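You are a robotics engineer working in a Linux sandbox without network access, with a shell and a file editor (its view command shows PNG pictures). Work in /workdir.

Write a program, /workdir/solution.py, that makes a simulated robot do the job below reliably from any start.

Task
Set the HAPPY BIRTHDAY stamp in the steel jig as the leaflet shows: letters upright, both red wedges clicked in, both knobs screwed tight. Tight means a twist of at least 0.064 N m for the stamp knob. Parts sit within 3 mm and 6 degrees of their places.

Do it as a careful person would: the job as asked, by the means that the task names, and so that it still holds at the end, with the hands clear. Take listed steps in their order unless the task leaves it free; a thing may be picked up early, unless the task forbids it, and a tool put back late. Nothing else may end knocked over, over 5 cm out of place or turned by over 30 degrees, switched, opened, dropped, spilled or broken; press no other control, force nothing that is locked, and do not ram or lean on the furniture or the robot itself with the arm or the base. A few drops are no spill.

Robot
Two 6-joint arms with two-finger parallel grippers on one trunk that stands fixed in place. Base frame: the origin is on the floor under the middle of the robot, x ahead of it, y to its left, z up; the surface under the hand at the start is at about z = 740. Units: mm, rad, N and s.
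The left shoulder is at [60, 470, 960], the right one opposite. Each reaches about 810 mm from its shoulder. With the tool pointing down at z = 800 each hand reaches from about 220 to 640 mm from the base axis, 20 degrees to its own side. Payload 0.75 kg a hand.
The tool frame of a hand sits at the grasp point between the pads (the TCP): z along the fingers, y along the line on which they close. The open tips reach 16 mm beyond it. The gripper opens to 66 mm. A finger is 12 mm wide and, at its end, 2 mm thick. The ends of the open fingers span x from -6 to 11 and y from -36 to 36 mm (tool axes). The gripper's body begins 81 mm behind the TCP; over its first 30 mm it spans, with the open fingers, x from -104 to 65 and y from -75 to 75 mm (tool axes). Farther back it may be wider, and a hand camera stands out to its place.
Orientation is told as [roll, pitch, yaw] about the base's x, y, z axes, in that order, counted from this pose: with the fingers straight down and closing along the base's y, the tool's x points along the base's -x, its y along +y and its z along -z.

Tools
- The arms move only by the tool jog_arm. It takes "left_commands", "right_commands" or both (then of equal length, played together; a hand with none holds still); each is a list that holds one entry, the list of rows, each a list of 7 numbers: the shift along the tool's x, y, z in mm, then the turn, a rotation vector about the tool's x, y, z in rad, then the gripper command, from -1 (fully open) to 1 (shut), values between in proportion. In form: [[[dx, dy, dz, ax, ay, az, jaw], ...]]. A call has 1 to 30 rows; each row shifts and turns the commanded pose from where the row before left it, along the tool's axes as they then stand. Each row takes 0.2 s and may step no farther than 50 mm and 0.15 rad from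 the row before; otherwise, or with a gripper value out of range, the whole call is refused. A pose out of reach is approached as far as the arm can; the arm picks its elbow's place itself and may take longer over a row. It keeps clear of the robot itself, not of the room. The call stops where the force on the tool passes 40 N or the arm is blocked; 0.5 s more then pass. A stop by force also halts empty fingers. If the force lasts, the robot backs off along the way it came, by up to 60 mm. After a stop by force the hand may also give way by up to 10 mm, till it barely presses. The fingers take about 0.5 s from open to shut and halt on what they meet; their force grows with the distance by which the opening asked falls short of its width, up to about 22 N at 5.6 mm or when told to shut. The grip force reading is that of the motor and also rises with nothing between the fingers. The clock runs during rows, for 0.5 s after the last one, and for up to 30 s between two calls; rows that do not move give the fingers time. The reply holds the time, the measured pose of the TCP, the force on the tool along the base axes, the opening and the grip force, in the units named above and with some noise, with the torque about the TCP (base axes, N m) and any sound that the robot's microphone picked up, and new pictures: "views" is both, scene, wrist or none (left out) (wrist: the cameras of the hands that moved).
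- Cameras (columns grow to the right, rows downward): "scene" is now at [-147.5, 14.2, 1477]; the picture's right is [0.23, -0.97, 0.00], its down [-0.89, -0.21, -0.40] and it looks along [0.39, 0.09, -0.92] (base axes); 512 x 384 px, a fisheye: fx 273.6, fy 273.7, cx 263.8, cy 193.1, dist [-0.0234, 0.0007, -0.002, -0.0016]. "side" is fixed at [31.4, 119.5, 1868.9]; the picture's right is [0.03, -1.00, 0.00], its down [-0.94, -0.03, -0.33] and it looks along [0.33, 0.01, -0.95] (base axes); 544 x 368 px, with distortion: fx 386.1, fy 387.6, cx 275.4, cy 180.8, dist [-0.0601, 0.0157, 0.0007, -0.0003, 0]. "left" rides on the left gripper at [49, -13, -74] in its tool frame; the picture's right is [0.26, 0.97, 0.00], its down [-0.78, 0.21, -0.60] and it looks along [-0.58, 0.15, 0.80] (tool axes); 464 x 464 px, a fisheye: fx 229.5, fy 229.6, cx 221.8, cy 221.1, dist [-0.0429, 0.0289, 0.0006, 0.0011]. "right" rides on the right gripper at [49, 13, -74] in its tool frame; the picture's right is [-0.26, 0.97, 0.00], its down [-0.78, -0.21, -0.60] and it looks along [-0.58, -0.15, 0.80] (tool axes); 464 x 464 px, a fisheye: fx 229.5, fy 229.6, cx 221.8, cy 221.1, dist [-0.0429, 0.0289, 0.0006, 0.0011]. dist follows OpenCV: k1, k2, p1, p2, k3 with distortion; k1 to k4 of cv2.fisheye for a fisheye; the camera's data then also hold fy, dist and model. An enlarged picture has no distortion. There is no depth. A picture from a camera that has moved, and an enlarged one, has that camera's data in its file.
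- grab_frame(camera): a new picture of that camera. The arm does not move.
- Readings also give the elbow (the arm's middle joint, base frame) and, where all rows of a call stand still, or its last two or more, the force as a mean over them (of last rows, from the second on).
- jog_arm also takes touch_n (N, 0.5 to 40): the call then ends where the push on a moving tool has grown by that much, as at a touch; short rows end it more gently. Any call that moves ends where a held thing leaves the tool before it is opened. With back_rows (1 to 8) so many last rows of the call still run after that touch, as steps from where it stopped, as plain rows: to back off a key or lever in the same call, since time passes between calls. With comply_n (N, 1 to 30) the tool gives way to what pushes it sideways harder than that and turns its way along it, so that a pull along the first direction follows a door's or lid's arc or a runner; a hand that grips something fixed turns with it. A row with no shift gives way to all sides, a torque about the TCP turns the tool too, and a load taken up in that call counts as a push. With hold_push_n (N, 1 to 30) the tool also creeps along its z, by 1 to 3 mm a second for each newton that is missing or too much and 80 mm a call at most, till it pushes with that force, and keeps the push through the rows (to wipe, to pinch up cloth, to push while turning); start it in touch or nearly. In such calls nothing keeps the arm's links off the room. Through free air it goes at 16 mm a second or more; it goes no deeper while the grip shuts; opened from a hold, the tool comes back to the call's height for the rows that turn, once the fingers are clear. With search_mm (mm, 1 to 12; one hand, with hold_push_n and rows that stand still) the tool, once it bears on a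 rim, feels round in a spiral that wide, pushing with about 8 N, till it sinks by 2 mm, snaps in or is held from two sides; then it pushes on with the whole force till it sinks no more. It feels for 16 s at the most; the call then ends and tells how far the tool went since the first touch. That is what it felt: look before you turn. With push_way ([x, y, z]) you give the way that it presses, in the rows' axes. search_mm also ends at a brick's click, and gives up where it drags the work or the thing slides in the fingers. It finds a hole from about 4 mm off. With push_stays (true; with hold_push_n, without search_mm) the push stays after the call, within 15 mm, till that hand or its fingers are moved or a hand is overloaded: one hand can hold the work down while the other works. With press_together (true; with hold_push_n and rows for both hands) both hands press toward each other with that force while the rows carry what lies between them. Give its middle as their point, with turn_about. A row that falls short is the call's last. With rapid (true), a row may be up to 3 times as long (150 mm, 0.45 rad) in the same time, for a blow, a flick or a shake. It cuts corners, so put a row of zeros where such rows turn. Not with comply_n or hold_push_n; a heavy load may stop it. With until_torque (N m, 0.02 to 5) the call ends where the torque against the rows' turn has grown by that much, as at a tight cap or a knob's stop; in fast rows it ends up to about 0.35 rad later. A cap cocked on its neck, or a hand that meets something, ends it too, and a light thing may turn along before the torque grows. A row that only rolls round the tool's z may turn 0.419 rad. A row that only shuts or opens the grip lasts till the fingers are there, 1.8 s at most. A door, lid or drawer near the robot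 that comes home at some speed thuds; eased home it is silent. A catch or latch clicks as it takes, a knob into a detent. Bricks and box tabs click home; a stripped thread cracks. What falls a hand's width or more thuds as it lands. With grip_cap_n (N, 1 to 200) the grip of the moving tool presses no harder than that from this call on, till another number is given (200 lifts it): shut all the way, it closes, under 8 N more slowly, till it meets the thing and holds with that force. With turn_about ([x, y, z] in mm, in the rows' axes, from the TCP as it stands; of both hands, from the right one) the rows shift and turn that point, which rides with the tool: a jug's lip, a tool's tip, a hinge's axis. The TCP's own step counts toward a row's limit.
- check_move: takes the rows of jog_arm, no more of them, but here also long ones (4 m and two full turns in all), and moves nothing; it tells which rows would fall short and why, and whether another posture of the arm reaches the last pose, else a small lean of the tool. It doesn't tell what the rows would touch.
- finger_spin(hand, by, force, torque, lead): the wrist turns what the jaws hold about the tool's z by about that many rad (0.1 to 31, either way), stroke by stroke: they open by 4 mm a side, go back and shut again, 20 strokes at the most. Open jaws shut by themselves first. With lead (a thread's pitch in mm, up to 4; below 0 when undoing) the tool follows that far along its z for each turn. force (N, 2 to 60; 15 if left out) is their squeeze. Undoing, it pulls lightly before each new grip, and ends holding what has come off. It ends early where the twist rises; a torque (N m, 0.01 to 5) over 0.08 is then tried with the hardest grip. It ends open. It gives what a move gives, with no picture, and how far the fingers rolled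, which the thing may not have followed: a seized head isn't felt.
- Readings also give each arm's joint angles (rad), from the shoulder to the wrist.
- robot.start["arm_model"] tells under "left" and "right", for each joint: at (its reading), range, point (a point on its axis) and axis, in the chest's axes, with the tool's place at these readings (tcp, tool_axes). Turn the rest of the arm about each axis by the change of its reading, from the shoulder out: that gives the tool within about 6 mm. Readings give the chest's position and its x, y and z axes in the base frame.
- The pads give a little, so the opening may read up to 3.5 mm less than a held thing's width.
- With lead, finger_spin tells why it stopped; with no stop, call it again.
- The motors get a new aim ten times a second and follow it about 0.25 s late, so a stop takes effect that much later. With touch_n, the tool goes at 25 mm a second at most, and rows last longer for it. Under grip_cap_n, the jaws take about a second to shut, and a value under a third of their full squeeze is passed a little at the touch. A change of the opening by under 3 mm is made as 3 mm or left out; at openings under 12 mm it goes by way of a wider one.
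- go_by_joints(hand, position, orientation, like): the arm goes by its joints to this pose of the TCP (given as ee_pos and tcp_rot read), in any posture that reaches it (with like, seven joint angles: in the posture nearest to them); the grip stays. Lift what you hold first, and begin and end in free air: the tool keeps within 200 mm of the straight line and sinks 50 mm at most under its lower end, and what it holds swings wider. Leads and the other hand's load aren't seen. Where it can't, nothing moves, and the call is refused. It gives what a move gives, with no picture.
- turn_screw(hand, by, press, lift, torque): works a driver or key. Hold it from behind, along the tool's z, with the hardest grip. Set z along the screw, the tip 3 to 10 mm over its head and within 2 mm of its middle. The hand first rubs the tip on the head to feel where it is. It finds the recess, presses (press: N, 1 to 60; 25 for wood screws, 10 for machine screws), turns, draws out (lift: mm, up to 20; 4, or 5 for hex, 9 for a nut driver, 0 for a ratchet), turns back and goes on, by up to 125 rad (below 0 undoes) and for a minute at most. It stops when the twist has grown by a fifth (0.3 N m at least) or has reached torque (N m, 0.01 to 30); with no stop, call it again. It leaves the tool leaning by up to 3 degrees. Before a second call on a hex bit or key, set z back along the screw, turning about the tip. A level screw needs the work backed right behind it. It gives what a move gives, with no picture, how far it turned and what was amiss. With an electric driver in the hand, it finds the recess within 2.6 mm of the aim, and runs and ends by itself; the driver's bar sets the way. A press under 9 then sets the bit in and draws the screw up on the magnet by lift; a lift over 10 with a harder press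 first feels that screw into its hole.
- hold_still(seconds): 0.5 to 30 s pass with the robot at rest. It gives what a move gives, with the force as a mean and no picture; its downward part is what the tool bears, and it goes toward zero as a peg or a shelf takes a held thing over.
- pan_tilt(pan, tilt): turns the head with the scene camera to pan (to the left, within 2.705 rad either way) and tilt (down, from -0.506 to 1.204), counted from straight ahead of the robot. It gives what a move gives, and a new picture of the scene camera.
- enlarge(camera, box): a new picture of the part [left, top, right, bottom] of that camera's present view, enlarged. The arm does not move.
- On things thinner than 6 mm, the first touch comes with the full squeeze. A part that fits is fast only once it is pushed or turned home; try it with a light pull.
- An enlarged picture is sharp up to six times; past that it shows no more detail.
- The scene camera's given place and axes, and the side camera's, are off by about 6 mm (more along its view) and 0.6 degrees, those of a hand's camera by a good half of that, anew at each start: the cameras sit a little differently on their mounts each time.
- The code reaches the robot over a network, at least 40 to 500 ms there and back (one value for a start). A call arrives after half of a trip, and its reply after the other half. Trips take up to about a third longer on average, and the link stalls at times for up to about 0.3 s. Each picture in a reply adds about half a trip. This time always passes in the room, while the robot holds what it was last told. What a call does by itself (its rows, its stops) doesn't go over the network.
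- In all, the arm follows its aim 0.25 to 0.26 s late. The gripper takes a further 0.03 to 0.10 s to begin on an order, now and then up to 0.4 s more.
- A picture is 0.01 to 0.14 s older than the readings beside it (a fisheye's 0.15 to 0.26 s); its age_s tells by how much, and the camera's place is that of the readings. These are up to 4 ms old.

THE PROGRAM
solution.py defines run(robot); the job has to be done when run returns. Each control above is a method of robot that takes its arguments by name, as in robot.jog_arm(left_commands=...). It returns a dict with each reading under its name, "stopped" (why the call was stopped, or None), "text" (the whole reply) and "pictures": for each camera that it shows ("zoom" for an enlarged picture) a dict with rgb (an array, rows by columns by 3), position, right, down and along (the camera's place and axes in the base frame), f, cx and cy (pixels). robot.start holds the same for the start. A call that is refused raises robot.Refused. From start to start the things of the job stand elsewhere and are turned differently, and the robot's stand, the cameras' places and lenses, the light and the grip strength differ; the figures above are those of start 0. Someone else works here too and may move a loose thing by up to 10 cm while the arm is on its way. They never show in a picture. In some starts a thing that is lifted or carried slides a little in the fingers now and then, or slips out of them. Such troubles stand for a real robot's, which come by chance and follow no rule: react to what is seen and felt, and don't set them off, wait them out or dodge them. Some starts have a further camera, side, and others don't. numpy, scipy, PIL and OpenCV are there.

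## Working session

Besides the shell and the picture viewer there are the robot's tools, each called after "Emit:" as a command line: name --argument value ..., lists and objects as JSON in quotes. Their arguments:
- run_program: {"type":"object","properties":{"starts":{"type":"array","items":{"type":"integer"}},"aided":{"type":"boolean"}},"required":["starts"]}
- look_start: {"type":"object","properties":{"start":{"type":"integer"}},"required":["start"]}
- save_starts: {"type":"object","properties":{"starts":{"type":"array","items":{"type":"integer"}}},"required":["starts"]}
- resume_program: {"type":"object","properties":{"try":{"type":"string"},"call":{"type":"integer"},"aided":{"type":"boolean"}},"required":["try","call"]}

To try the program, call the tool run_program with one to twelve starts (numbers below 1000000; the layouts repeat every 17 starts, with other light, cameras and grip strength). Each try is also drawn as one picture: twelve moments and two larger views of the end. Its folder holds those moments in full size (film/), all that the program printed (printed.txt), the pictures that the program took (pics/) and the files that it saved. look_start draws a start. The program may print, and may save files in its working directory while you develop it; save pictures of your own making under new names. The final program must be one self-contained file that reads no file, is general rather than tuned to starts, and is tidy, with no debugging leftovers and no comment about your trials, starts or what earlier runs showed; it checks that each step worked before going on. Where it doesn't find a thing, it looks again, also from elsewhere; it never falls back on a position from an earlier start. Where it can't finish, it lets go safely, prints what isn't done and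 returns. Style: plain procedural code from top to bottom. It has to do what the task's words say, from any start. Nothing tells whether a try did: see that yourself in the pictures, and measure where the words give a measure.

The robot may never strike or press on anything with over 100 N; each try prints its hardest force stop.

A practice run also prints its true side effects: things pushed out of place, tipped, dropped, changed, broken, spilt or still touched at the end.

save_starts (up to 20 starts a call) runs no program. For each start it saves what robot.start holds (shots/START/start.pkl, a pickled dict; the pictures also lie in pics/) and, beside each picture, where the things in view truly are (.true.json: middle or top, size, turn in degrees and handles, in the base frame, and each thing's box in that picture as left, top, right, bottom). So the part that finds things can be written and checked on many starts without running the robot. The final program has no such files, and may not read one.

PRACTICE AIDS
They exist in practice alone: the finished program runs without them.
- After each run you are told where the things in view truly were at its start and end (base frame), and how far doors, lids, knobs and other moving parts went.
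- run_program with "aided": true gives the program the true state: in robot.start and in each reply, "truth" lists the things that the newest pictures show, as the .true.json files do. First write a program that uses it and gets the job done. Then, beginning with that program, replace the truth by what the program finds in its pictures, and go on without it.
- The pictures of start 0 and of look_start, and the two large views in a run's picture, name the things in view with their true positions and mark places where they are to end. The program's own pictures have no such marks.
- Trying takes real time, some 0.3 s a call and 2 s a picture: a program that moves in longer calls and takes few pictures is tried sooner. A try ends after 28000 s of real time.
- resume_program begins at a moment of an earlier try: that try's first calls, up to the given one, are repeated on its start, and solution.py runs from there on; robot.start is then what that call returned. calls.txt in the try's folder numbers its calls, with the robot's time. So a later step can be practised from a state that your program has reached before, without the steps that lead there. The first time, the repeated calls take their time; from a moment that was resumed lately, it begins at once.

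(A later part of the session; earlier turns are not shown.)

Emit:
look_start --start 6

```text
time_s: 0.0
left_ee_pos: [283.8, 61.6, 1079.9]
left_tcp_rot: [0.012, 0.005, 0.0]
left_ft_force: [0.2, -0.1, 0.3]
left_moment: [-0.04, -0.02, 0.02]
left_width: 65.9
left_grasp_force: 0.0
left_joint angles: [1.07, 0.421, 0.0, 0.915, -0.002, 1.82, 1.068]
left_elbow: [145.1, 315.1, 1209.8]
right_ee_pos: [334.5, -250.4, 1080.5]
right_tcp_rot: [-0.005, 0.01, 0.0]
right_ft_force: [0.0, -0.7, 0.5]
right_moment: [-0.02, 0.03, 0.02]
right_width: 65.9
right_grasp_force: 0.2
right_joint angles: [0.672, -0.017, 0.0, 1.524, 0.002, 1.646, 0.672]
right_elbow: [103.0, -435.9, 1261.0]
chest position: [-0.0, 0.1, 959.9]
chest axes: [[1.0, 0.0004, 0.0], [-0.0004, 1.0, 0.0], [0.0, 0.0, 1.0]]
head pan, tilt: [-0.183, 1.201]
pictures: runs/002_start6/pics/000_scene.png, runs/002_start6/pics/000_right.png, runs/002_start6/pics/000_left.png, runs/002_start6/pics/000_side.png
```

```bash
cd /workdir; ls -R runs; python3 -c "
import cv2
im=cv2.imread('runs/002_start6/pics/000_side.png')
cv2.imwrite('pics/a.png',cv2.resize(im,None,fx=3,fy=3,interpolation=cv2.INTER_CUBIC))
"
```

```text
runs:
002_start6

runs/002_start6:
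pics

runs/002_start6/pics:
000_left.json
000_left.png
000_right.json
000_right.png
000_scene.json
000_scene.png
000_side.json
000_side.png
```

View /workdir/pics/a.png

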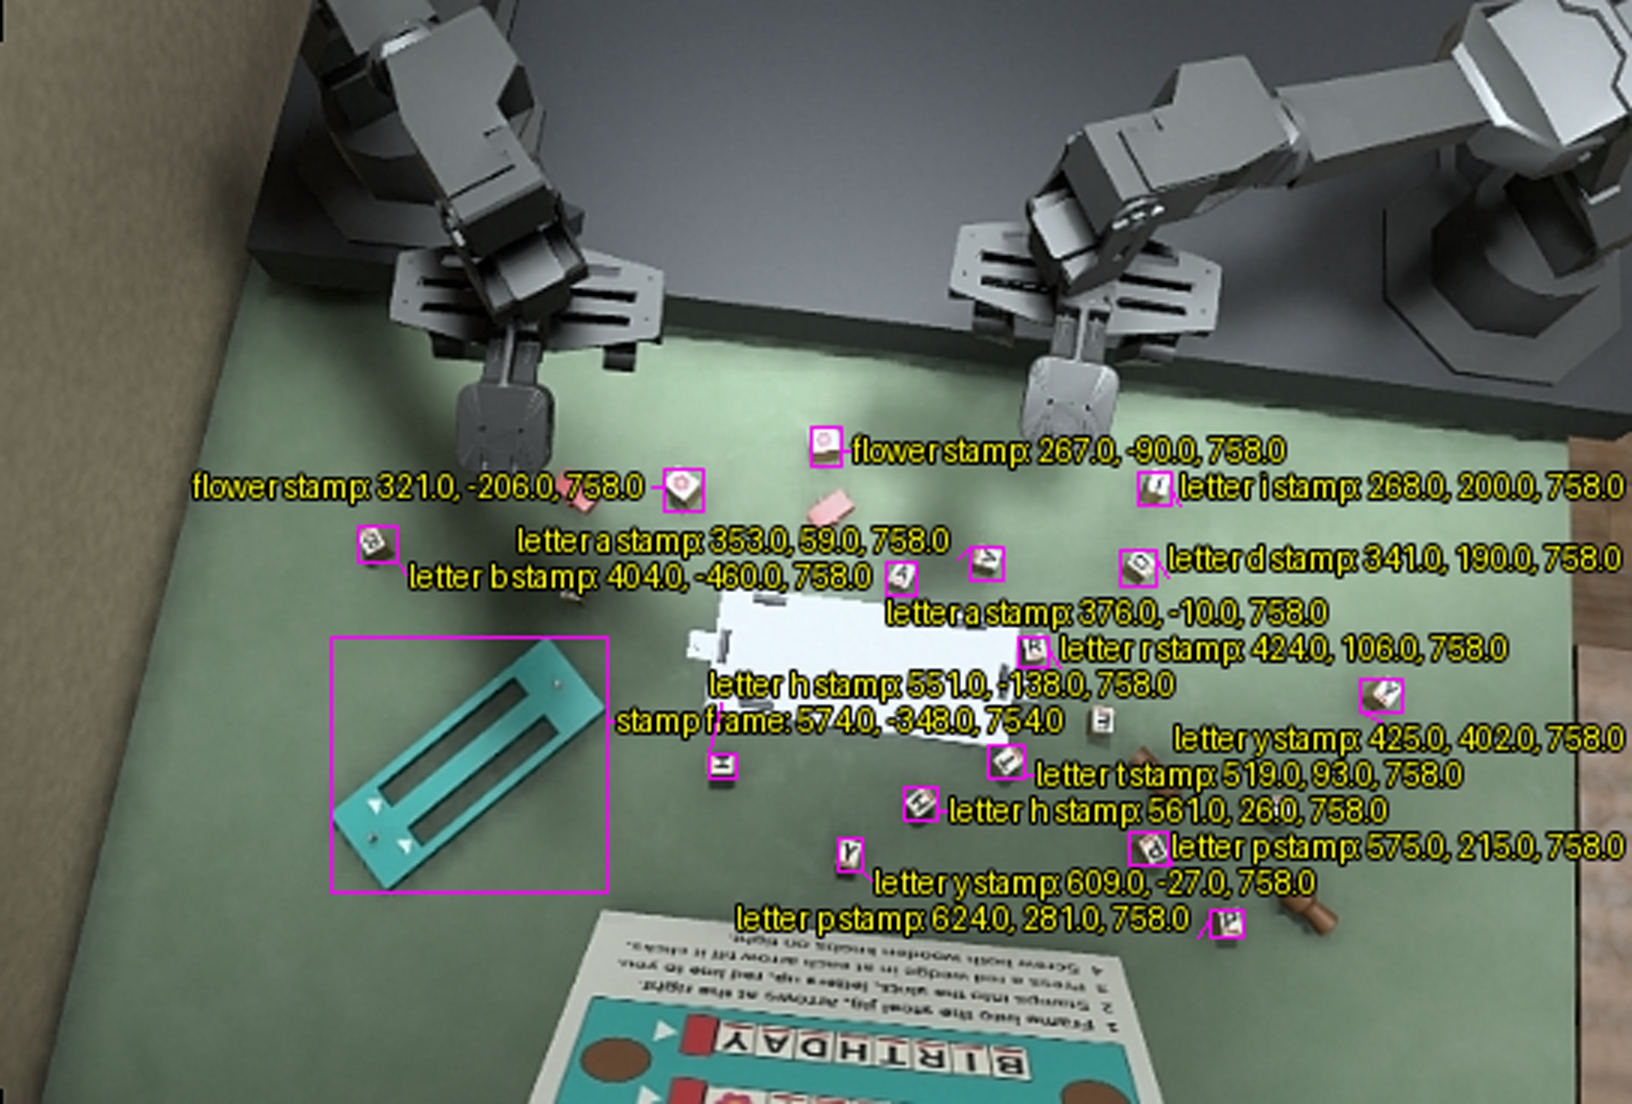

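```bash
mkdir -p /workdir/dev && cd /workdir && cat > dev/base.py <<'EOF'
import math, pickle, time
import cv2
import numpy as np
from scipy.spatial.transform import Rotation

DOWN = np.diag([-1.0, 1.0, -1.0])

def rot(v):
    return Rotation.from_rotvec(np.asarray(v, float)).as_matrix()
def rotvec(R):
    return Rotation.from_matrix(R).as_rotvec()
def rpy_to_R(rpy):
    return Rotation.from_euler('xyz', rpy).as_matrix() @ DOWN
def R_to_rpy(R):
    return Rotation.from_matrix(R @ DOWN.T).as_euler('xyz')

def cam_R(pic):
    M = np.array([pic['right'], pic['down'], pic['along']], float).T
    u, _, vt = np.linalg.svd(M)
    return u @ vt

def project(pic, P):
    q = (np.asarray(P, float) - pic['position']) @ cam_R(pic)
    x, y, z = q[..., 0], q[..., 1], q[..., 2]
    model = pic.get('model')
    if model == 'fisheye':
        r = np.hypot(x, y) + 1e-9
        t = np.arctan2(r, z)
        k = pic['dist']
        d = t * (1 + k[0]*t**2 + k[1]*t**4 + k[2]*t**6 + k[3]*t**8) / r
        u, v = x*d, y*d
    else:
        u, v = x/z, y/z
        if model == 'radial':
            k1, k2, p1, p2, k3 = pic['dist']
            r2 = u*u + v*v
            s = 1 + k1*r2 + k2*r2**2 + k3*r2**3
            u, v = u*s + 2*p1*u*v + p2*(r2 + 2*u*u), v*s + p1*(r2 + 2*v*v) + 2*p2*u*v
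    return np.stack([pic['f']*u + pic['cx'], pic.get('fy', pic['f'])*v + pic['cy']], -1)

def rays(pic, uv):
    uv = np.asarray(uv, float)
    u = (uv[..., 0] - pic['cx'])/pic['f']; v = (uv[..., 1] - pic['cy'])/pic.get('fy', pic['f'])
    model = pic.get('model')
    if model == 'fisheye':
        d = np.hypot(u, v) + 1e-9
        k = pic['dist']; t = d.copy()
        for _ in range(12):
            t = t - (t*(1 + k[0]*t**2 + k[1]*t**4 + k[2]*t**6 + k[3]*t**8) - d)/(1 + 3*k[0]*t**2 + 5*k[1]*t**4 + 7*k[2]*t**6 + 9*k[3]*t**8)
        q = np.stack([u/d*np.sin(t), v/d*np.sin(t), np.cos(t)], -1)
    else:
        if model == 'radial':
            k1, k2, p1, p2, k3 = pic['dist']; x, y = u.copy(), v.copy()
            for _ in range(12):
                r2 = x*x + y*y
                s = 1 + k1*r2 + k2*r2**2 + k3*r2**3
                x, y = (u - 2*p1*x*y - p2*(r2 + 2*x*x))/s, (v - p1*(r2 + 2*y*y) - 2*p2*x*y)/s
            u, v = x, y
        q = np.stack([u, v, np.ones_like(u)], -1)
        q /= np.linalg.norm(q, axis=-1, keepdims=True)
    return q @ cam_R(pic).T

def on_plane(pic, uv, z):
    d = rays(pic, uv)
    return pic['position'] + d*((z - pic['position'][2])/d[..., 2])[..., None]
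EOF
python3 -c "
import sys; sys.path.insert(0,'dev')
from base import *
d=pickle.load(open('shots/0/start.pkl','rb'))
p=d['pictures']['side']
for n,(u,v) in dict(knob1=(290,370),knob2=(650,860),w1=(1110,740),w2=(1018,870),jig=(638,652),j1=(476,583),j2=(800,592),j3=(805,720),j4=(472,712),frame=(825,490),lf1=(420,415),lf2=(932,428)).items():
    print(n,on_plane(p,[(u+.5)/4-.5+170,(v+.5)/4-.5+10],748).round())
"

```

```text
knob1 [690. 248. 748.]
knob2 [286. -42. 748.]
w1 [ 388. -398.  748.]
w2 [ 285. -317.  748.]
jig [449. -36. 748.]
j1 [503.  91. 748.]
j2 [ 503. -165.  748.]
j3 [ 398. -163.  748.]
j4 [397.  92. 748.]
frame [ 592. -190.  748.]
lf1 [651. 139. 748.]
lf2 [ 652. -282.  748.]
```

```bash
cd /workdir && cat > dev/explore1.py <<'EOF'

LOG = []
def pose(r, h):
    return np.array(r[h + '_ee_pos'], float), rpy_to_R(r[h + '_tcp_rot'])

def run(robot):
    import os
    print(os.getcwd(), os.listdir('.'))
    cmd = {h: pose(robot.start, h) for h in ('left', 'right')}
    jaw = {'left': -1, 'right': -1}
    def go(h, p, R, still=0, **kw):
        p0, R0 = cmd[h]
        p = np.array(p, float)
        w = rotvec(R0.T @ R)
        n = max(1, int(np.ceil(max(np.linalg.norm(p - p0)/30, np.linalg.norm(w)/0.12))))
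        rows = []
        Rk = R0
        for k in range(n):
            rows.append([*(Rk.T @ (p - p0)/n), *(w/n), jaw[h]])
            Rk = Rk @ rot(w/n)
        rows += [[0]*6 + [jaw[h]]]*still
        r = robot.jog_arm(**{h + '_commands': [[[float(v) for v in row] for row in rows]]}, **kw)
        cmd[h] = (p, R)
        pm, Rm = pose(r, h)
        print(h, 'cmd', p.round(1), 'err', (pm - p).round(1), np.degrees(rotvec(Rm @ R.T)).round(2), 'F', r[h + '_ft_force'], r['stopped'], r['time_s'])
        LOG.append(('go', h, p, R, r))
        return r
    def snap(cam, box=None):
        r = robot.grab_frame(camera=cam) if box is None else robot.enlarge(camera=cam, box=box)
        LOG.append(('pic', cam, box, r))
        return r
    r = snap('scene', [280, 60, 440, 200]); print(r['text'], {k: (v if k != 'rgb' else v.shape) for k, v in r['pictures']['zoom'].items()}, list(r))
    for i in range(3):
        r = go('right', *cmd['right'])
    print(r['text'])
    for name, xy in dict(w1=(388, -398), w2=(285, -317), frame=(587, -183), jig=(449, -36), jig2=(449, -130), knob=(286, -42)).items():
        go('right', [xy[0], xy[1], 900], DOWN, 2)
        r = go('right', [xy[0], xy[1], 830], DOWN, 2)
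        snap('right')
        uv = project(r['pictures'].get('right') or LOG[-1][3]['pictures']['right'], [xy[0], xy[1], 750])
        r = snap('right', [int(uv[0] - 70), int(uv[1] - 70), int(uv[0] + 70), int(uv[1] + 70)])
        go('right', [xy[0], xy[1], 900], DOWN, 2)
    print(r['text'], {k: (v if k != 'rgb' else v.shape) for k, v in r['pictures']['zoom'].items()})
    pickle.dump(LOG, open('log.pkl', 'wb'))
EOF
cat dev/base.py dev/explore1.py > solution.py
```

```text
(no output)
```

Emit:
run_program --starts '[0]' --aided true

```text
start 0: the program ran to its end; ended at 42 s after 34 calls; force stops 0; side effects: none; picture: runs/003_start0/film.png
truly, at the start (base frame, mm): stamp frame middle [587.0, -183.0, 754.0], turned -84.0 degrees; flower stamp middle [552.0, 87.0, 758.0], turned 15.0 degrees; letter h stamp middle [320.0, -451.0, 758.0], turned -106.0 degrees; letter a stamp middle [310.0, -364.0, 758.0], turned -36.0 degrees; letter p stamp middle [341.0, -79.0, 758.0], turned -2.0 degrees; letter p stamp middle [457.0, 260.0, 758.0], turned -176.0 degrees; letter y stamp middle [511.0, 238.0, 758.0], turned -146.0 degrees; flower stamp middle [476.0, -264.0, 758.0], turned 123.0 degrees; letter b stamp middle [419.0, -237.0, 758.0], turned 132.0 degrees; letter i stamp middle [612.0, 127.0, 758.0], turned 81.0 degrees; letter r stamp middle [651.0, 182.0, 758.0], turned -177.0 degrees; letter t stamp middle [404.0, 212.0, 758.0], turned 139.0 degrees; letter h stamp middle [390.0, 154.0, 758.0], turned -175.0 degrees; letter d stamp middle [642.0, 353.0, 758.0], turned 180.0 degrees; letter a stamp middle [535.0, -1.0, 758.0], turned -170.0 degrees; letter y stamp middle [608.0, 50.0, 758.0], turned 114.0 degrees
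truly, at the end (base frame, mm): stamp frame middle [587.0, -183.0, 754.0], turned -84.0 degrees; flower stamp middle [552.0, 87.0, 758.0], turned 15.0 degrees; letter h stamp middle [320.0, -451.0, 758.0], turned -106.0 degrees; letter a stamp middle [310.0, -364.0, 758.0], turned -36.0 degrees; letter p stamp middle [341.0, -79.0, 758.0], turned -2.0 degrees; letter p stamp middle [457.0, 260.0, 758.0], turned -176.0 degrees; letter y stamp middle [511.0, 238.0, 758.0], turned -146.0 degrees; flower stamp middle [476.0, -264.0, 758.0], turned 123.0 degrees; letter b stamp middle [419.0, -237.0, 758.0], turned 132.0 degrees; letter i stamp middle [612.0, 127.0, 758.0], turned 81.0 degrees; letter r stamp middle [651.0, 182.0, 758.0], turned -177.0 degrees; letter t stamp middle [404.0, 212.0, 758.0], turned 139.0 degrees; letter h stamp middle [390.0, 154.0, 758.0], turned -175.0 degrees; letter d stamp middle [642.0, 353.0, 758.0], turned 180.0 degrees; letter a stamp middle [535.0, -1.0, 758.0], turned -170.0 degrees; letter y stamp middle [608.0, 50.0, 758.0], turned 114.0 degrees
n force: [1.02, 1.36, 1.36]
right_moment: [-0.12, 0.05, -0.06]
right_width: 66.1
right_grasp_force: 0.0
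right_joint angles: [0.501, -0.023, 0.0, 1.63, 0.002, 1.543, 0.499]
right_elbow: [106.0, -444.7, 1260.9]
right joints allow a turn about the tool's z of: [2.443, -3.491]
chest position: [-0.1, -0.0, 960.1]
chest axes: [[1.0, 0.0, 0.0], [0.0, 1.0, 0.0], [0.0, 0.0, 1.0]]
head pan, tilt: [0.234, 1.161]
right cmd [ 388. -398.  900.] err [0.7 3.8 6.1] [ 0.29 -0.92 -0.11] F [0.4, 0.6, 4.0] None 5.3
right cmd [ 388. -398.  830.] err [2.7 2.9 6.4] [ 0.29 -0.8  -0.11] F [0.0, 1.6, 4.3] None 7.0
right cmd [ 388. -398.  900.] err [-3.3  0.8 -8.7] [-0.17  1.32 -0.11] F [0.4, -0.1, -7.4] None 9.3
right cmd [ 285. -317.  900.] err [ 0.   1.6 -3.8] [-0.46  0.52 -0.11] F [9.8, 5.9, -1.3] None 11.4
right cmd [ 285. -317.  830.] err [3.2 2.4 6.2] [ 0.4  -0.92 -0.23] F [1.7, 1.4, 5.2] None 13.1
right cmd [ 285. -317.  900.] err [-3.  -1.9 -4.6] [-0.69  0.57 -0.17] F [0.9, 0.5, -7.5] None 15.4
right cmd [ 587. -183.  900.] err [-10.6  -3.1   1.7] [-0.   -0.23 -0.11] F [-8.7, -5.1, 0.8] None 18.9
right cmd [ 587. -183.  830.] err [-16.8  -6.8 -20.8] [-1.09  1.89 -0.1 ] F [25.1, 13.3, -3.0] None 20.6
right cmd [ 587. -183.  900.] err [-10.7  -3.6   2.3] [-0.   -0.11 -0.11] F [-8.6, -5.0, 0.9] None 22.9
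right cmd [449. -36. 900.] err [ -9.7  -6.7 -15.6] [-1.2   0.92  0.01] F [3.9, 4.8, -2.3] None 25.4
right cmd [449. -36. 830.] err [-7.6 -3.6  5.6] [ 0.23 -0.4   0.  ] F [2.2, 2.3, 4.4] None 27.1
right cmd [449. -36. 900.] err [-10.8  -8.1 -23. ] [-1.89  1.38 -0.03] F [1.9, 2.2, -4.8] None 29.5
right cmd [ 449. -130.  900.] err [ -9.9  -5.2 -15.1] [-1.43  1.2  -0.1 ] F [12.8, 12.3, -1.6] None 31.4
right cmd [ 449. -130.  830.] err [-7.5 -5.   5.9] [ 0.23 -0.52 -0.11] F [1.0, 1.3, 3.9] None 33.1
right cmd [ 449. -130.  900.] err [-12.3  -9.  -17.8] [-1.49  1.38 -0.15] F [0.4, 0.4, -6.8] None 35.4
right cmd [286. -42. 900.] err [ -8.9  -5.8 -13.2] [-1.78  0.4  -0.11] F [6.5, 12.8, -1.2] None 37.9
right cmd [286. -42. 830.] err [-8.6 -4.5  6.1] [ 0.23 -0.63  0.  ] F [1.1, 2.2, 4.3] None 39.6
right cmd [286. -42. 900.] err [-10.4  -9.1 -16.5] [-2.12  0.46 -0.11] F [0.0, 1.0, -6.7] None 41.8
2.72 times; it has an f, cx and cy of its own {'position': array([227.9, -33.9, 908.3]), 'right': array([0.2544, 0.9671, 0.0051]), 'down': array([ 0.7703, -0.2057,  0.6036]), 'along': array([ 0.5848, -0.1496, -0.7973]), 'f': 625.3, 'cx': 206.1, 'cy': 458.4, 'age_s': 0.197, 'rgb': (464, 464, 3)}
```

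```bash
cd /workdir; ls -R runs/003_start0 | head -70; head -50 runs/003_start0/printed.txt; cat runs/003_start0/calls.txt | cut -c1-200 | head -20
```

```text
runs/003_start0:
calls.txt
film
film.png
log.pkl
pics
printed.txt
solution.py

runs/003_start0/film:
00_0s.png
01_5s.png
02_5s.png
03_11s.png
04_19s.png
05_19s.png
06_25s.png
07_25s.png
08_31s.png
09_38s.png
10_38s.png
11_42s.png

runs/003_start0/pics:
000_left.json
000_left.png
000_right.json
000_right.png
000_scene.json
000_scene.png
000_side.json
000_side.png
001_zoom.json
001_zoom.png
008_right.json
008_right.png
009_zoom.json
009_zoom.png
014_right.json
014_right.png
015_zoom.json
015_zoom.png
020_right.json
020_right.png
021_zoom.json
021_zoom.png
026_right.json
026_right.png
027_zoom.json
027_zoom.png
032_right.json
032_right.png
033_zoom.json
033_zoom.png
038_right.json
038_right.png
039_zoom.json
039_zoom.png
/workdir/runs/003_start0 ['.link', 'solution.py', 'printed.txt', 'pics']
2.35 times; it has an f, cx and cy of its own {'position': array([-147.5,   14.2, 1477. ]), 'right': array([ 0.2324, -0.9726,  0.    ]), 'down': array([-0.8919, -0.2131, -0.3988]), 'along': array([ 0.3879,  0.0927, -0.917 ]), 'f': 642.9, 'cx': -38.4, 'cy': 454.0, 'age_s': 0.225, 'rgb': (512, 512, 3)} ['stopped', 'text', '2.35 times; it has an f, cx and cy of its own', 'truth', 'pictures']
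right cmd [ 367.6 -301.4 1050.4] err [-0.1  0.2  0. ] [ 0.11  0.11 -0.  ] F [1.7, 1.3, 1.5] None 1.1
right cmd [ 367.6 -301.4 1050.4] err [-0.1  0.1  0. ] [ 0.11  0.11 -0.  ] F [1.3, 0.7, 1.3] None 2.0
right cmd [ 367.6 -301.4 1050.4] err [-0.1  0.1 -0.1] [ 0.11  0.11 -0.  ] F [1.0, 1.2, 0.3] None 2.9
time_s: 2.9
left_ee_pos: [381.7, 634.8, 963.9]
left_tcp_rot: [-0.018, 0.03, 0.002]
left_ft_force: [-1.7, -0.9, -0.1]
left_mean force: [-1.22, -1.22, -0.65]
left_moment: [0.07, 0.01, -0.01]
left_width: 66.1
left_grasp_force: 0.1
left_joint angles: [-0.475, 0.077, 0.0, 1.801, 0.002, 1.299, -0.475]
left_elbow: [132.9, 508.2, 1254.0]
right_ee_pos: [367.5, -301.3, 1050.3]
right_tcp_rot: [-0.003, 0.009, 0.002]
right_ft_force: [1.0, 1.2, 0.3]
right_mean force: [1.02, 1.36, 1.36]
right_moment: [-0.12, 0.05, -0.06]
right_width: 66.1
right_grasp_force: 0.0
right_joint angles: [0.501, -0.023, 0.0, 1.63, 0.002, 1.543, 0.499]
right_elbow: [106.0, -444.7, 1260.9]
right joints allow a turn about the tool's z of: [2.443, -3.491]
chest position: [-0.1, -0.0, 960.1]
chest axes: [[1.0, 0.0, 0.0], [0.0, 1.0, 0.0], [0.0, 0.0, 1.0]]
head pan, tilt: [0.234, 1.161]
right cmd [ 388. -398.  900.] err [0.7 3.8 6.1] [ 0.29 -0.92 -0.11] F [0.4, 0.6, 4.0] None 5.3
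right cmd [ 388. -398.  830.] err [2.7 2.9 6.4] [ 0.29 -0.8  -0.11] F [0.0, 1.6, 4.3] None 7.0
right cmd [ 388. -398.  900.] err [-3.3  0.8 -8.7] [-0.17  1.32 -0.11] F [0.4, -0.1, -7.4] None 9.3
right cmd [ 285. -317.  900.] err [ 0.   1.6 -3.8] [-0.46  0.52 -0.11] F [9.8, 5.9, -1.3] None 11.4
right cmd [ 285. -317.  830.] err [3.2 2.4 6.2] [ 0.4  -0.92 -0.23] F [1.7, 1.4, 5.2] None 13.1
right cmd [ 285. -317.  900.] err [-3.  -1.9 -4.6] [-0.69  0.57 -0.17] F [0.9, 0.5, -7.5] None 15.4
right cmd [ 587. -183.  900.] err [-10.6  -3.1   1.7] [-0.   -0.23 -0.11] F [-8.7, -5.1, 0.8] None 18.9
right cmd [ 587. -183.  830.] err [-16.8  -6.8 -20.8] [-1.09  1.89 -0.1 ] F [25.1, 13.3, -3.0] None 20.6
right cmd [ 587. -183.  900.] err [-10.7  -3.6   2.3] [-0.   -0.11 -0.11] F [-8.6, -5.0, 0.9] None 22.9
right cmd [449. -36. 900.] err [ -9.7  -6.7 -15.6] [-1.2   0.92  0.01] F [3.9, 4.8, -2.3] None 25.4
right cmd [449. -36. 830.] err [-7.6 -3.6  5.6] [ 0.23 -0.4   0.  ] F [2.2, 2.3, 4.4] None 27.1
right cmd [449. -36. 900.] err [-10.8  -8.1 -23. ] [-1.89  1.38 -0.03] F [1.9, 2.2, -4.8] None 29.5
right cmd [ 449. -130.  900.] err [ -9.9  -5.2 -15.1] [-1.43  1.2  -0.1 ] F [12.8, 12.3, -1.6] None 31.4
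right cmd [ 449. -130.  830.] err [-7.5 -5.   5.9] [ 0.23 -0.52 -0.11] F [1.0, 1.3, 3.9] None 33.1
right cmd [ 449. -130.  900.] err [-12.3  -9.  -17.8] [-1.49  1.38 -0.15] F [0.4, 0.4, -6.8] None 35.4
right cmd [286. -42. 900.] err [ -8.9  -5.8 -13.2] [-1.78  0.4  -0.11] F [6.5, 12.8, -1.2] None 37.9
right cmd [286. -42. 830.] err [-8.6 -4.5  6.1] [ 0.23 -0.63  0.  ] F [1.1, 2.2, 4.3] None 39.6
right cmd [286. -42. 900.] err [-10.4  -9.1 -16.5] [-2.12  0.46 -0.11] F [0.0, 1.0, -6.7] None 41.8
2.72 times; it has an f, cx and cy of its own {'position': array([227.9, -33.9, 908.3]), 'right': array([0.2544, 0.9671, 0.0051]), 'down': array([ 0.7703, -0.2057,  0.6036]), 'along': array([ 0.5848, -0.1496, -0.7973]), 'f': 625.3, 'cx': 206.1, 'cy': 458.4, 'age_s': 0.197, 'rgb': (464, 464, 3)}
1 0.1 s enlarge
2 1.1 s jog_arm
3 2.0 s jog_arm
4 2.9 s jog_arm
5 5.3 s jog_arm
6 7.0 s jog_arm
7 7.1 s grab_frame
8 7.4 s enlarge
9 9.3 s jog_arm
10 11.4 s jog_arm
11 13.1 s jog_arm
12 13.3 s grab_frame
13 13.6 s enlarge
14 15.4 s jog_arm
15 18.9 s jog_arm
16 20.6 s jog_arm
17 20.8 s grab_frame
18 21.1 s enlarge
19 22.9 s jog_arm
20 25.4 s jog_arm
```

View /workdir/runs/003_start0/film.png

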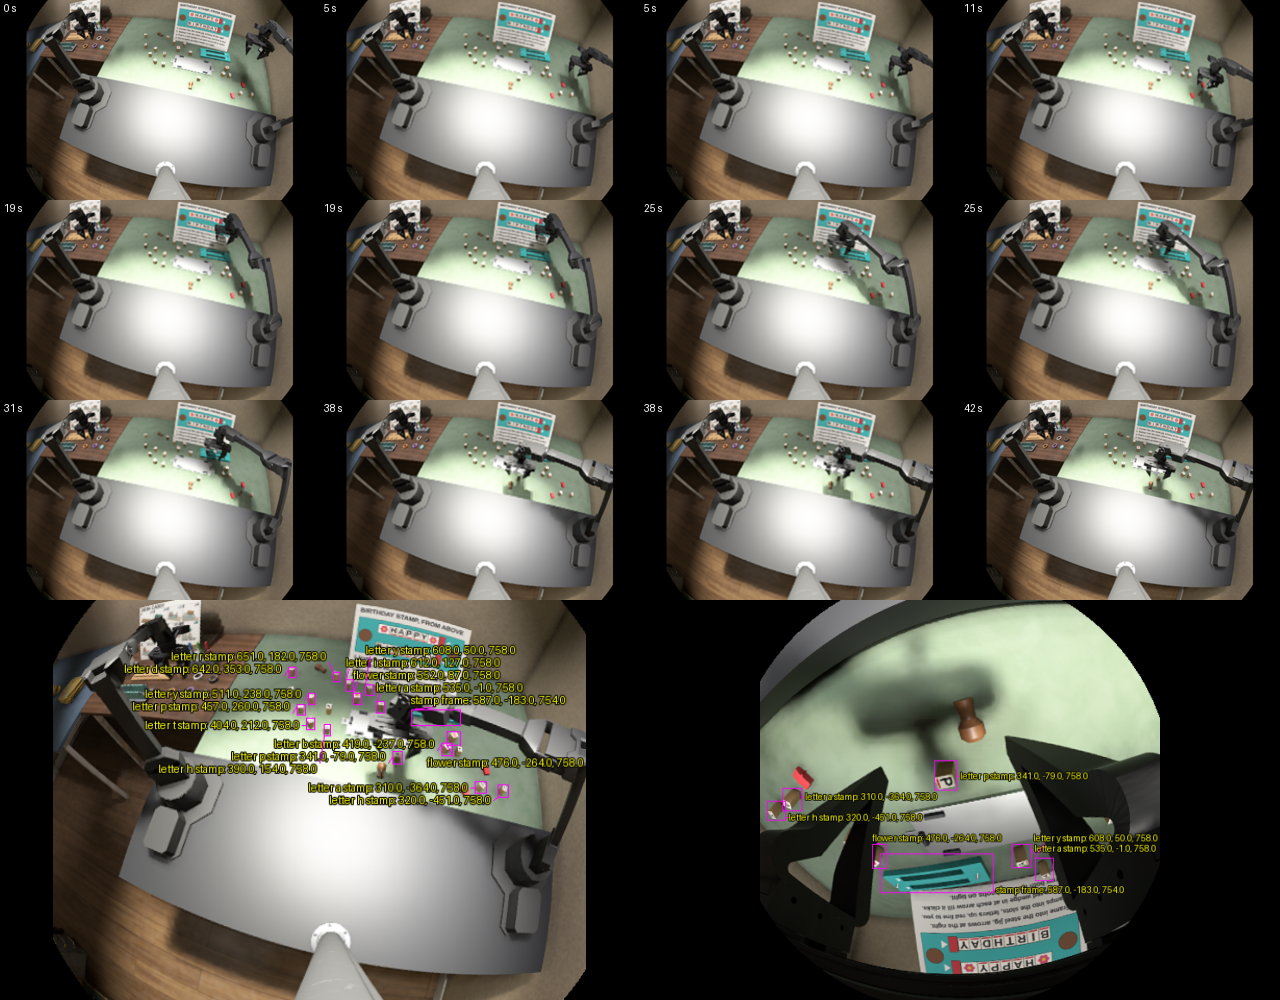

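```bash
cd /workdir; cat > dev/mont.py <<'EOF'
import sys, cv2, numpy as np
def mont(ims, cols, size=None, labels=None):
    if size is None: size=(max(i.shape[1] for i in ims), max(i.shape[0] for i in ims))
    out=[]
    for k,i in enumerate(ims):
        if i.ndim==2: i=np.dstack([i]*3)
        s=min(size[0]/i.shape[1], size[1]/i.shape[0])
        j=cv2.resize(i,None,fx=s,fy=s,interpolation=cv2.INTER_AREA if s<1 else cv2.INTER_CUBIC) if s!=1 else i
        c=np.zeros((size[1],size[0],3),np.uint8); c[:min(j.shape[0],size[1]),:min(j.shape[1],size[0])]=j[:size[1],:size[0]]
        if labels: cv2.putText(c,str(labels[k]),(3,14),0,0.45,(0,255,255),1,cv2.LINE_AA)
        out.append(c)
    while len(out)%cols: out.append(np.zeros_like(out[0]))
    return np.vstack([np.hstack(out[r:r+cols]) for r in range(0,len(out),cols)])
if __name__=='__main__':
    out,cols,sz=sys.argv[1],int(sys.argv[2]),int(sys.argv[3])
    fs=sys.argv[4:]
    cv2.imwrite(out,mont([cv2.imread(f) for f in fs],cols,(sz,sz) if sz else None,[f.split('/')[-1] for f in fs]))
EOF
python3 dev/mont.py pics/a.png 3 464 runs/003_start0/pics/0{09,15,21,27,33,39}_zoom.png;python3 dev/mont.py pics/b.png 3 464 runs/003_start0/pics/0{08,14,20,26,32,38}_right.png
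```

```text
(no output)
```

View /workdir/pics/a.png

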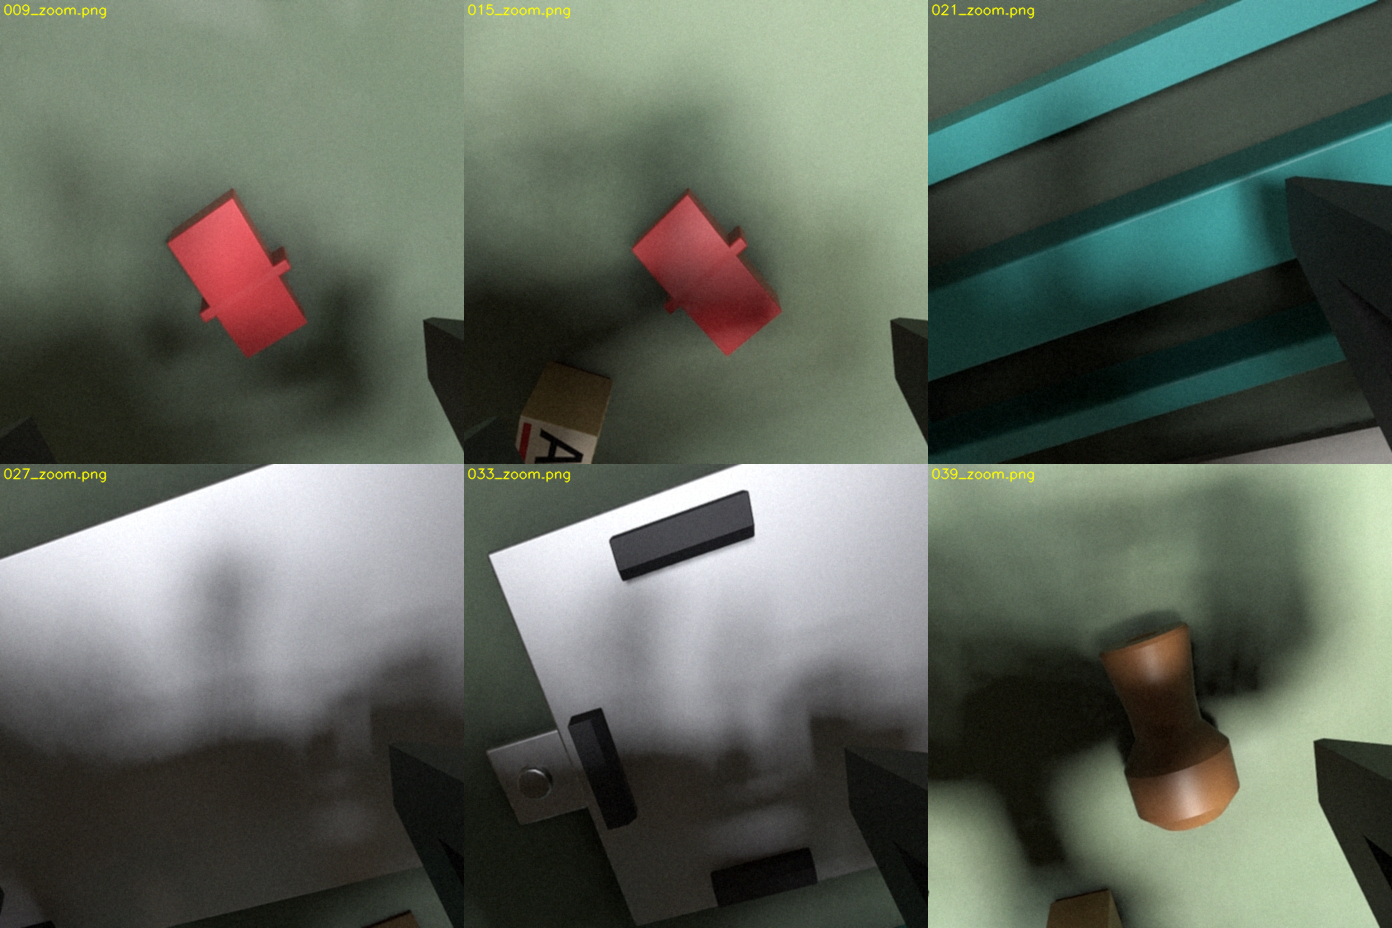

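View /workdir/pics/b.png

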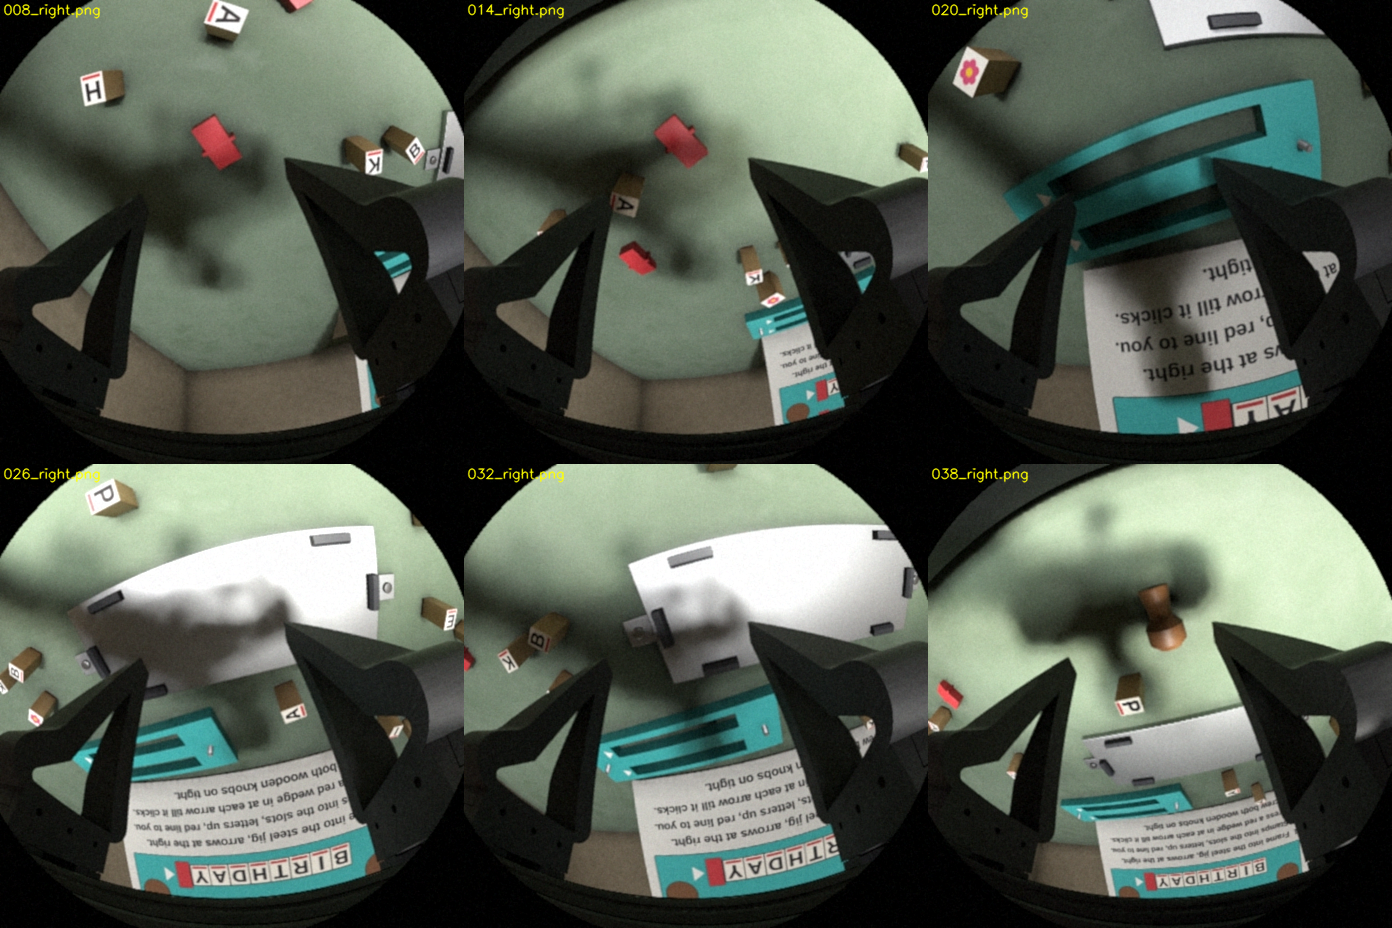

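View /workdir/runs/003_start0/pics/001_zoom.png

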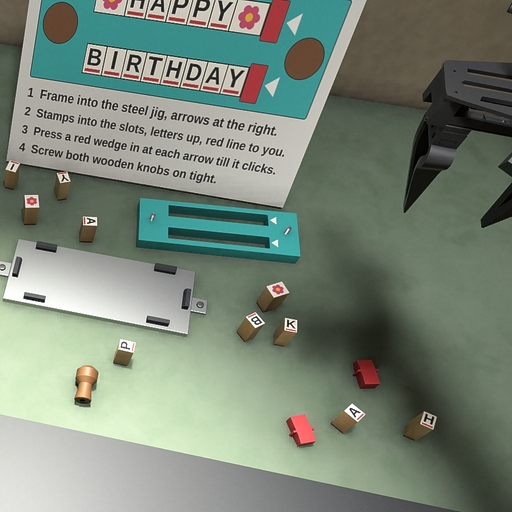

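```bash
cd /workdir; cat >> dev/base.py <<'EOF'

JOINTS = [0, 1, 3, 4, 5, 6]
def fk(model, q, chest=np.array([0, 0, 960.0])):
    """tool pose and Jacobian for six joint angles"""
    R, t = np.eye(3), np.zeros(3)
    axes, points = [], []
    for a, j in zip(q, JOINTS):
        ax = np.array(model['axis'][j]); ax = ax/np.linalg.norm(ax); pt = np.array(model['point'][j])
        axes.append(R @ ax); points.append(R @ pt + t)
        S = rot(ax*(a - model['at'][j]))
        R, t = R @ S, R @ (pt - S @ pt) + t
    p = R @ np.array(model['tcp']) + t
    u, _, vt = np.linalg.svd(np.array(model['tool_axes']).T)
    J = np.array([[*np.cross(ax, p - pt), *ax] for ax, pt in zip(axes, points)]).T
    return p + chest, R @ u @ vt, J

def ik(model, p, R, q):
    q = np.array(q, float)
    for _ in range(40):
        p1, R1, J = fk(model, q)
        e = np.r_[p - p1, 200*rotvec(R @ R1.T)]
        if np.abs(e).max() < 0.005: break
        J[3:] *= 200
        d = np.linalg.solve(J.T @ J + 1*np.eye(6), J.T @ e)
        q += d*min(1, 0.4/np.abs(d).max())
    return q, np.abs(e).max()
EOF
python3 -c "
import sys; sys.path.insert(0,'dev')
from base import *
np.set_printoptions(suppress=True,linewidth=200)
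d=pickle.load(open('shots/0/start.pkl','rb'))
m=d['arm_model']['right']
L=pickle.load(open('runs/003_start0/log.pkl','rb'))
for e in L:
    if e[0]=='go':
        r=e[4]; q=np.array(r['right_joint angles'])[JOINTS]
        p,R,J=fk(m,q)
        qc,_=ik(m,e[2],e[3],q)
        print(q,(p-r['right_ee_pos']).round(1),np.degrees(rotvec(R@rpy_to_R(r['right_tcp_rot']).T)).round(2),((q-qc)*1000).round(0), r['text'].split('\n')[0][:100] if 'time_s' not in r['text'].split('\n')[0] else '', [k for k in r if k not in L[1][4]])
print(L[20][4]['text'] if L[20][0]=='go' else '')
print(L[15][4]['text'])
print(L[16][3]['truth'])
"
```

```text
[ 0.501 -0.023  1.63   0.002  1.543  0.499] [0.  0.  0.3] [ 0.04 -0.08 -0.05] [-1. -0. -0.  3.  0. -0.]  []
[ 0.501 -0.023  1.63   0.002  1.543  0.499] [0.  0.1 0.3] [ 0.04 -0.08 -0.05] [-1. -0. -0.  3.  0. -0.]  []
[ 0.501 -0.023  1.63   0.002  1.543  0.499] [0.  0.1 0.4] [ 0.04 -0.08 -0.05] [-1. -0. -0.  3.  0. -0.]  []
[0.225 0.051 2.046 0.002 1.03  0.225] [-0.1 -0.2  0.1] [-0.    0.08  0.  ] [  9. -16.  -3.   2.   4.  10.]  []
[0.222 0.201 2.128 0.002 0.799 0.222] [-0.2 -0.  -0.4] [-0.03  0.02 -0.02] [  6. -14.  -6.   2.   6.   7.]  []
[0.22  0.086 2.058 0.002 1.021 0.22 ] [-0.2  0.1  0.1] [-0.03 -0.03  0.  ] [ 4. 19.  9.  2. -5.  5.]  []
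[ 0.604 -0.106  2.274 -0.003  0.986  0.607] [ 0.1  0.1 -0. ] [-0.06 -0.06 -0.01] [ 7. 19. -5. -3. -2. 11.]  []
[ 0.6    0.037  2.365 -0.003  0.724  0.606] [-0.2  0.1  0. ] [ 0.02  0.07 -0.04] [  3. -17.  -8.  -4.   9.  10.]  []
[ 0.6   -0.117  2.288 -0.005  0.986  0.606] [ 0.2 -0.1  0.3] [-0.01 -0.03 -0.06] [ 3.  8.  9. -5. -2. 10.]  []
[0.503 1.103 0.267 0.    1.768 0.504] [0.  0.2 0.5] [0.1  0.   0.01] [  4. -36.  56.  -0. -25.   6.]  ['right hand out of reach, approached as far as the arm can']
[0.503 1.08  0.625 0.    1.477 0.503] [-0.3  0.3 -0. ] [-0.03  0.09  0.05] [   4. -105.  280.   -0. -135.    5.]  []
[0.503 1.1   0.274 0.    1.766 0.504] [-0.3  0.5 -0.4] [ 0.05 -0.01  0.01] [  4. -37.  60.  -0. -25.   6.]  []
[ 0.846  0.935  0.656 -0.002  1.578  0.846] [-0.2  0.1  0.1] [-0.05 -0.01 -0.05] [  6. -60. 167.  -3. -81.   7.]  []
[ 0.846  0.946  0.798 -0.002  1.391  0.846] [ 0.2 -0.2  0.1] [-0.02  0.02 -0.03] [  6. -62. 102.  -3. -47.   7.]  []
[ 0.846  0.944  0.663 -0.003  1.576  0.846] [-0.2  0.   0.3] [ 0.    0.02 -0.01] [  6. -51. 174.  -4. -83.   7.]  []
[ 0.724  0.627  1.227 -0.003  1.321  0.726] [ 0.1 -0.3 -0.4] [ 0.04  0.07 -0.02] [  6.  -1.  56.  -3. -22.   9.]  []
[ 0.723  0.667  1.326 -0.003  1.138  0.724] [-0.   0.8  0.3] [ 0.06 -0.09  0.08] [  5. -45.  61.  -4. -27.   7.]  []
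[ 0.723  0.616  1.253 -0.003  1.309  0.724] [-0.3  0.4  0.5] [-0.01  0.03  0.1 ] [  5. -12.  82.  -3. -34.   7.]  []
[ 1.098  0.517  1.41  -0.007  1.246  1.101] [0.4 0.1 0.3] [0.   0.03 0.02] [ 13.   6.  36.  -8. -11.  17.]  []
[ 1.1    0.569  1.506 -0.009  1.059  1.103] [-0.   0.  -0.1] [-0.04 -0.01  0.03] [ 15. -38.  47. -10. -17.  19.]  []
[ 1.1    0.513  1.429 -0.009  1.236  1.103] [-0.2  0.5  0.2] [0.04 0.01 0.06] [ 15.   2.  55. -10. -21.  19.]  []
time_s: 27.1
left_ee_pos: [381.9, 634.9, 964.0]
left_tcp_rot: [-0.019, 0.029, 0.004]
left_ft_force: [-0.2, 0.1, 0.2]
left_mean force: [-0.48, -0.31, 0.0]
left_moment: [0.05, 0.03, -0.01]
left_width: 66.1
left_grasp_force: 0.1
left_joint angles: [-0.475, 0.079, 0.0, 1.799, 0.003, 1.299, -0.475]
left_elbow: [133.9, 508.0, 1253.8]
right_ee_pos: [441.4, -39.6, 835.6]
right_tcp_rot: [0.004, -0.007, 0.0]
right_ft_force: [2.2, 2.3, 4.4]
right_mean force: [1.7, 2.13, 3.77]
right_moment: [-0.21, 0.27, -0.01]
right_width: 66.1
right_grasp_force: 0.0
right_joint angles: [0.846, 0.946, 0.0, 0.798, -0.002, 1.391, 0.846]
right_elbow: [243.9, -261.9, 1087.1]
right joints allow a turn about the tool's z of: [2.094, -3.84]
chest position: [-0.1, -0.0, 960.1]
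chest axes: [[1.0, 0.0, 0.0], [0.0, 1.0, 0.0], [0.0, 0.0, 1.0]]
head pan, tilt: [0.234, 1.161]
time_s: 20.6
left_ee_pos: [381.8, 635.0, 964.0]
left_tcp_rot: [-0.019, 0.029, 0.004]
left_ft_force: [-0.7, 0.0, 0.2]
left_mean force: [-0.59, -0.25, 0.15]
left_moment: [0.0, -0.01, 0.01]
left_width: 66.1
left_grasp_force: 0.0
left_joint angles: [-0.475, 0.079, 0.0, 1.799, 0.003, 1.299, -0.475]
left_elbow: [133.9, 508.0, 1253.8]
right_ee_pos: [570.2, -189.8, 809.2]
right_tcp_rot: [-0.019, 0.033, -0.002]
right_ft_force: [25.1, 13.3, -3.0]
right_mean force: [23.83, 13.11, -3.29]
right_moment: [-0.23, 0.24, -0.02]
right_width: 66.1
right_grasp_force: 0.0
right_joint angles: [0.503, 1.08, 0.0, 0.625, 0.0, 1.477, 0.503]
right_elbow: [316.1, -329.0, 1049.0]
right joints allow a turn about the tool's z of: [2.443, -3.491]
chest position: [-0.1, -0.0, 960.1]
chest axes: [[1.0, 0.0, 0.0], [0.0, 1.0, 0.0], [0.0, 0.0, 1.0]]
head pan, tilt: [0.234, 1.161]
[{'name': 'stamp frame', 'centre': [587.0, -183.0, 754.0], 'size': [228.0, 80.0, 28.0], 'yaw': -84.0, 'tilt': 0, 'foot_top_z': [740.0, 768.0]}, {'name': 'flower stamp', 'centre': [552.0, 87.0, 758.0], 'size': [24.0, 20.0, 36.0], 'yaw': 15.0, 'tilt': 0, 'foot_top_z': [740.0, 776.0]}, {'name': 'letter h stamp', 'centre': [320.0, -451.0, 758.0], 'size': [16.0, 20.0, 36.0], 'yaw': -106.0, 'tilt': 0, 'foot_top_z': [740.0, 776.0]}, {'name': 'letter a stamp', 'centre': [310.0, -364.0, 758.0], 'size': [16.0, 20.0, 36.0], 'yaw': -36.0, 'tilt': 0, 'foot_top_z': [740.0, 776.0]}, {'name': 'letter p stamp', 'centre': [341.0, -79.0, 758.0], 'size': [16.0, 20.0, 36.0], 'yaw': -2.0, 'tilt': 0, 'foot_top_z': [740.0, 776.0]}, {'name': 'letter p stamp', 'centre': [457.0, 260.0, 758.0], 'size': [16.0, 20.0, 36.0], 'yaw': -176.0, 'tilt': 0, 'foot_top_z': [740.0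, 776.0]}, {'name': 'letter y stamp', 'centre': [511.0, 238.0, 758.0], 'size': [16.0, 20.0, 36.0], 'yaw': -146.0, 'tilt': 0, 'foot_top_z': [740.0, 776.0]}, {'name': 'flower stamp', 'centre': [476.0, -264.0, 758.0], 'size': [24.0, 20.0, 36.0], 'yaw': 123.0, 'tilt': 0, 'foot_top_z': [740.0, 776.0]}, {'name': 'letter b stamp', 'centre': [419.0, -237.0, 758.0], 'size': [16.0, 20.0, 36.0], 'yaw': 132.0, 'tilt': 0, 'foot_top_z': [740.0, 776.0]}, {'name': 'letter i stamp', 'centre': [612.0, 127.0, 758.0], 'size': [16.0, 20.0, 36.0], 'yaw': 81.0, 'tilt': 0, 'foot_top_z': [740.0, 776.0]}, {'name': 'letter r stamp', 'centre': [651.0, 182.0, 758.0], 'size': [16.0, 20.0, 36.0], 'yaw': -177.0, 'tilt': 0, 'foot_top_z': [740.0, 776.0]}, {'name': 'letter t stamp', 'centre': [404.0, 212.0, 758.0], 'size': [16.0, 20.0, 36.0], 'yaw': 139.0, 'tilt': 0, 'foot_top_z': [740.0, 776.0]}, {'name': 'letter h stamp', 'centre': [390.0, 154.0, 758.0], 'size': [16.0, 20.0, 36.0], 'yaw': -175.0, 'tilt': 0, 'foot_top_z': [740.0, 776.0]}, {'name': 'letter d stamp', 'centre': [642.0, 353.0, 758.0], 'size': [16.0, 20.0, 36.0], 'yaw': 180.0, 'tilt': 0, 'foot_top_z': [740.0, 776.0]}, {'name': 'letter a stamp', 'centre': [535.0, -1.0, 758.0], 'size': [16.0, 20.0, 36.0], 'yaw': -170.0, 'tilt': 0, 'foot_top_z': [740.0, 776.0]}, {'name': 'letter y stamp', 'centre': [608.0, 50.0, 758.0], 'size': [16.0, 20.0, 36.0], 'yaw': 114.0, 'tilt': 0, 'foot_top_z': [740.0, 776.0]}]
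```

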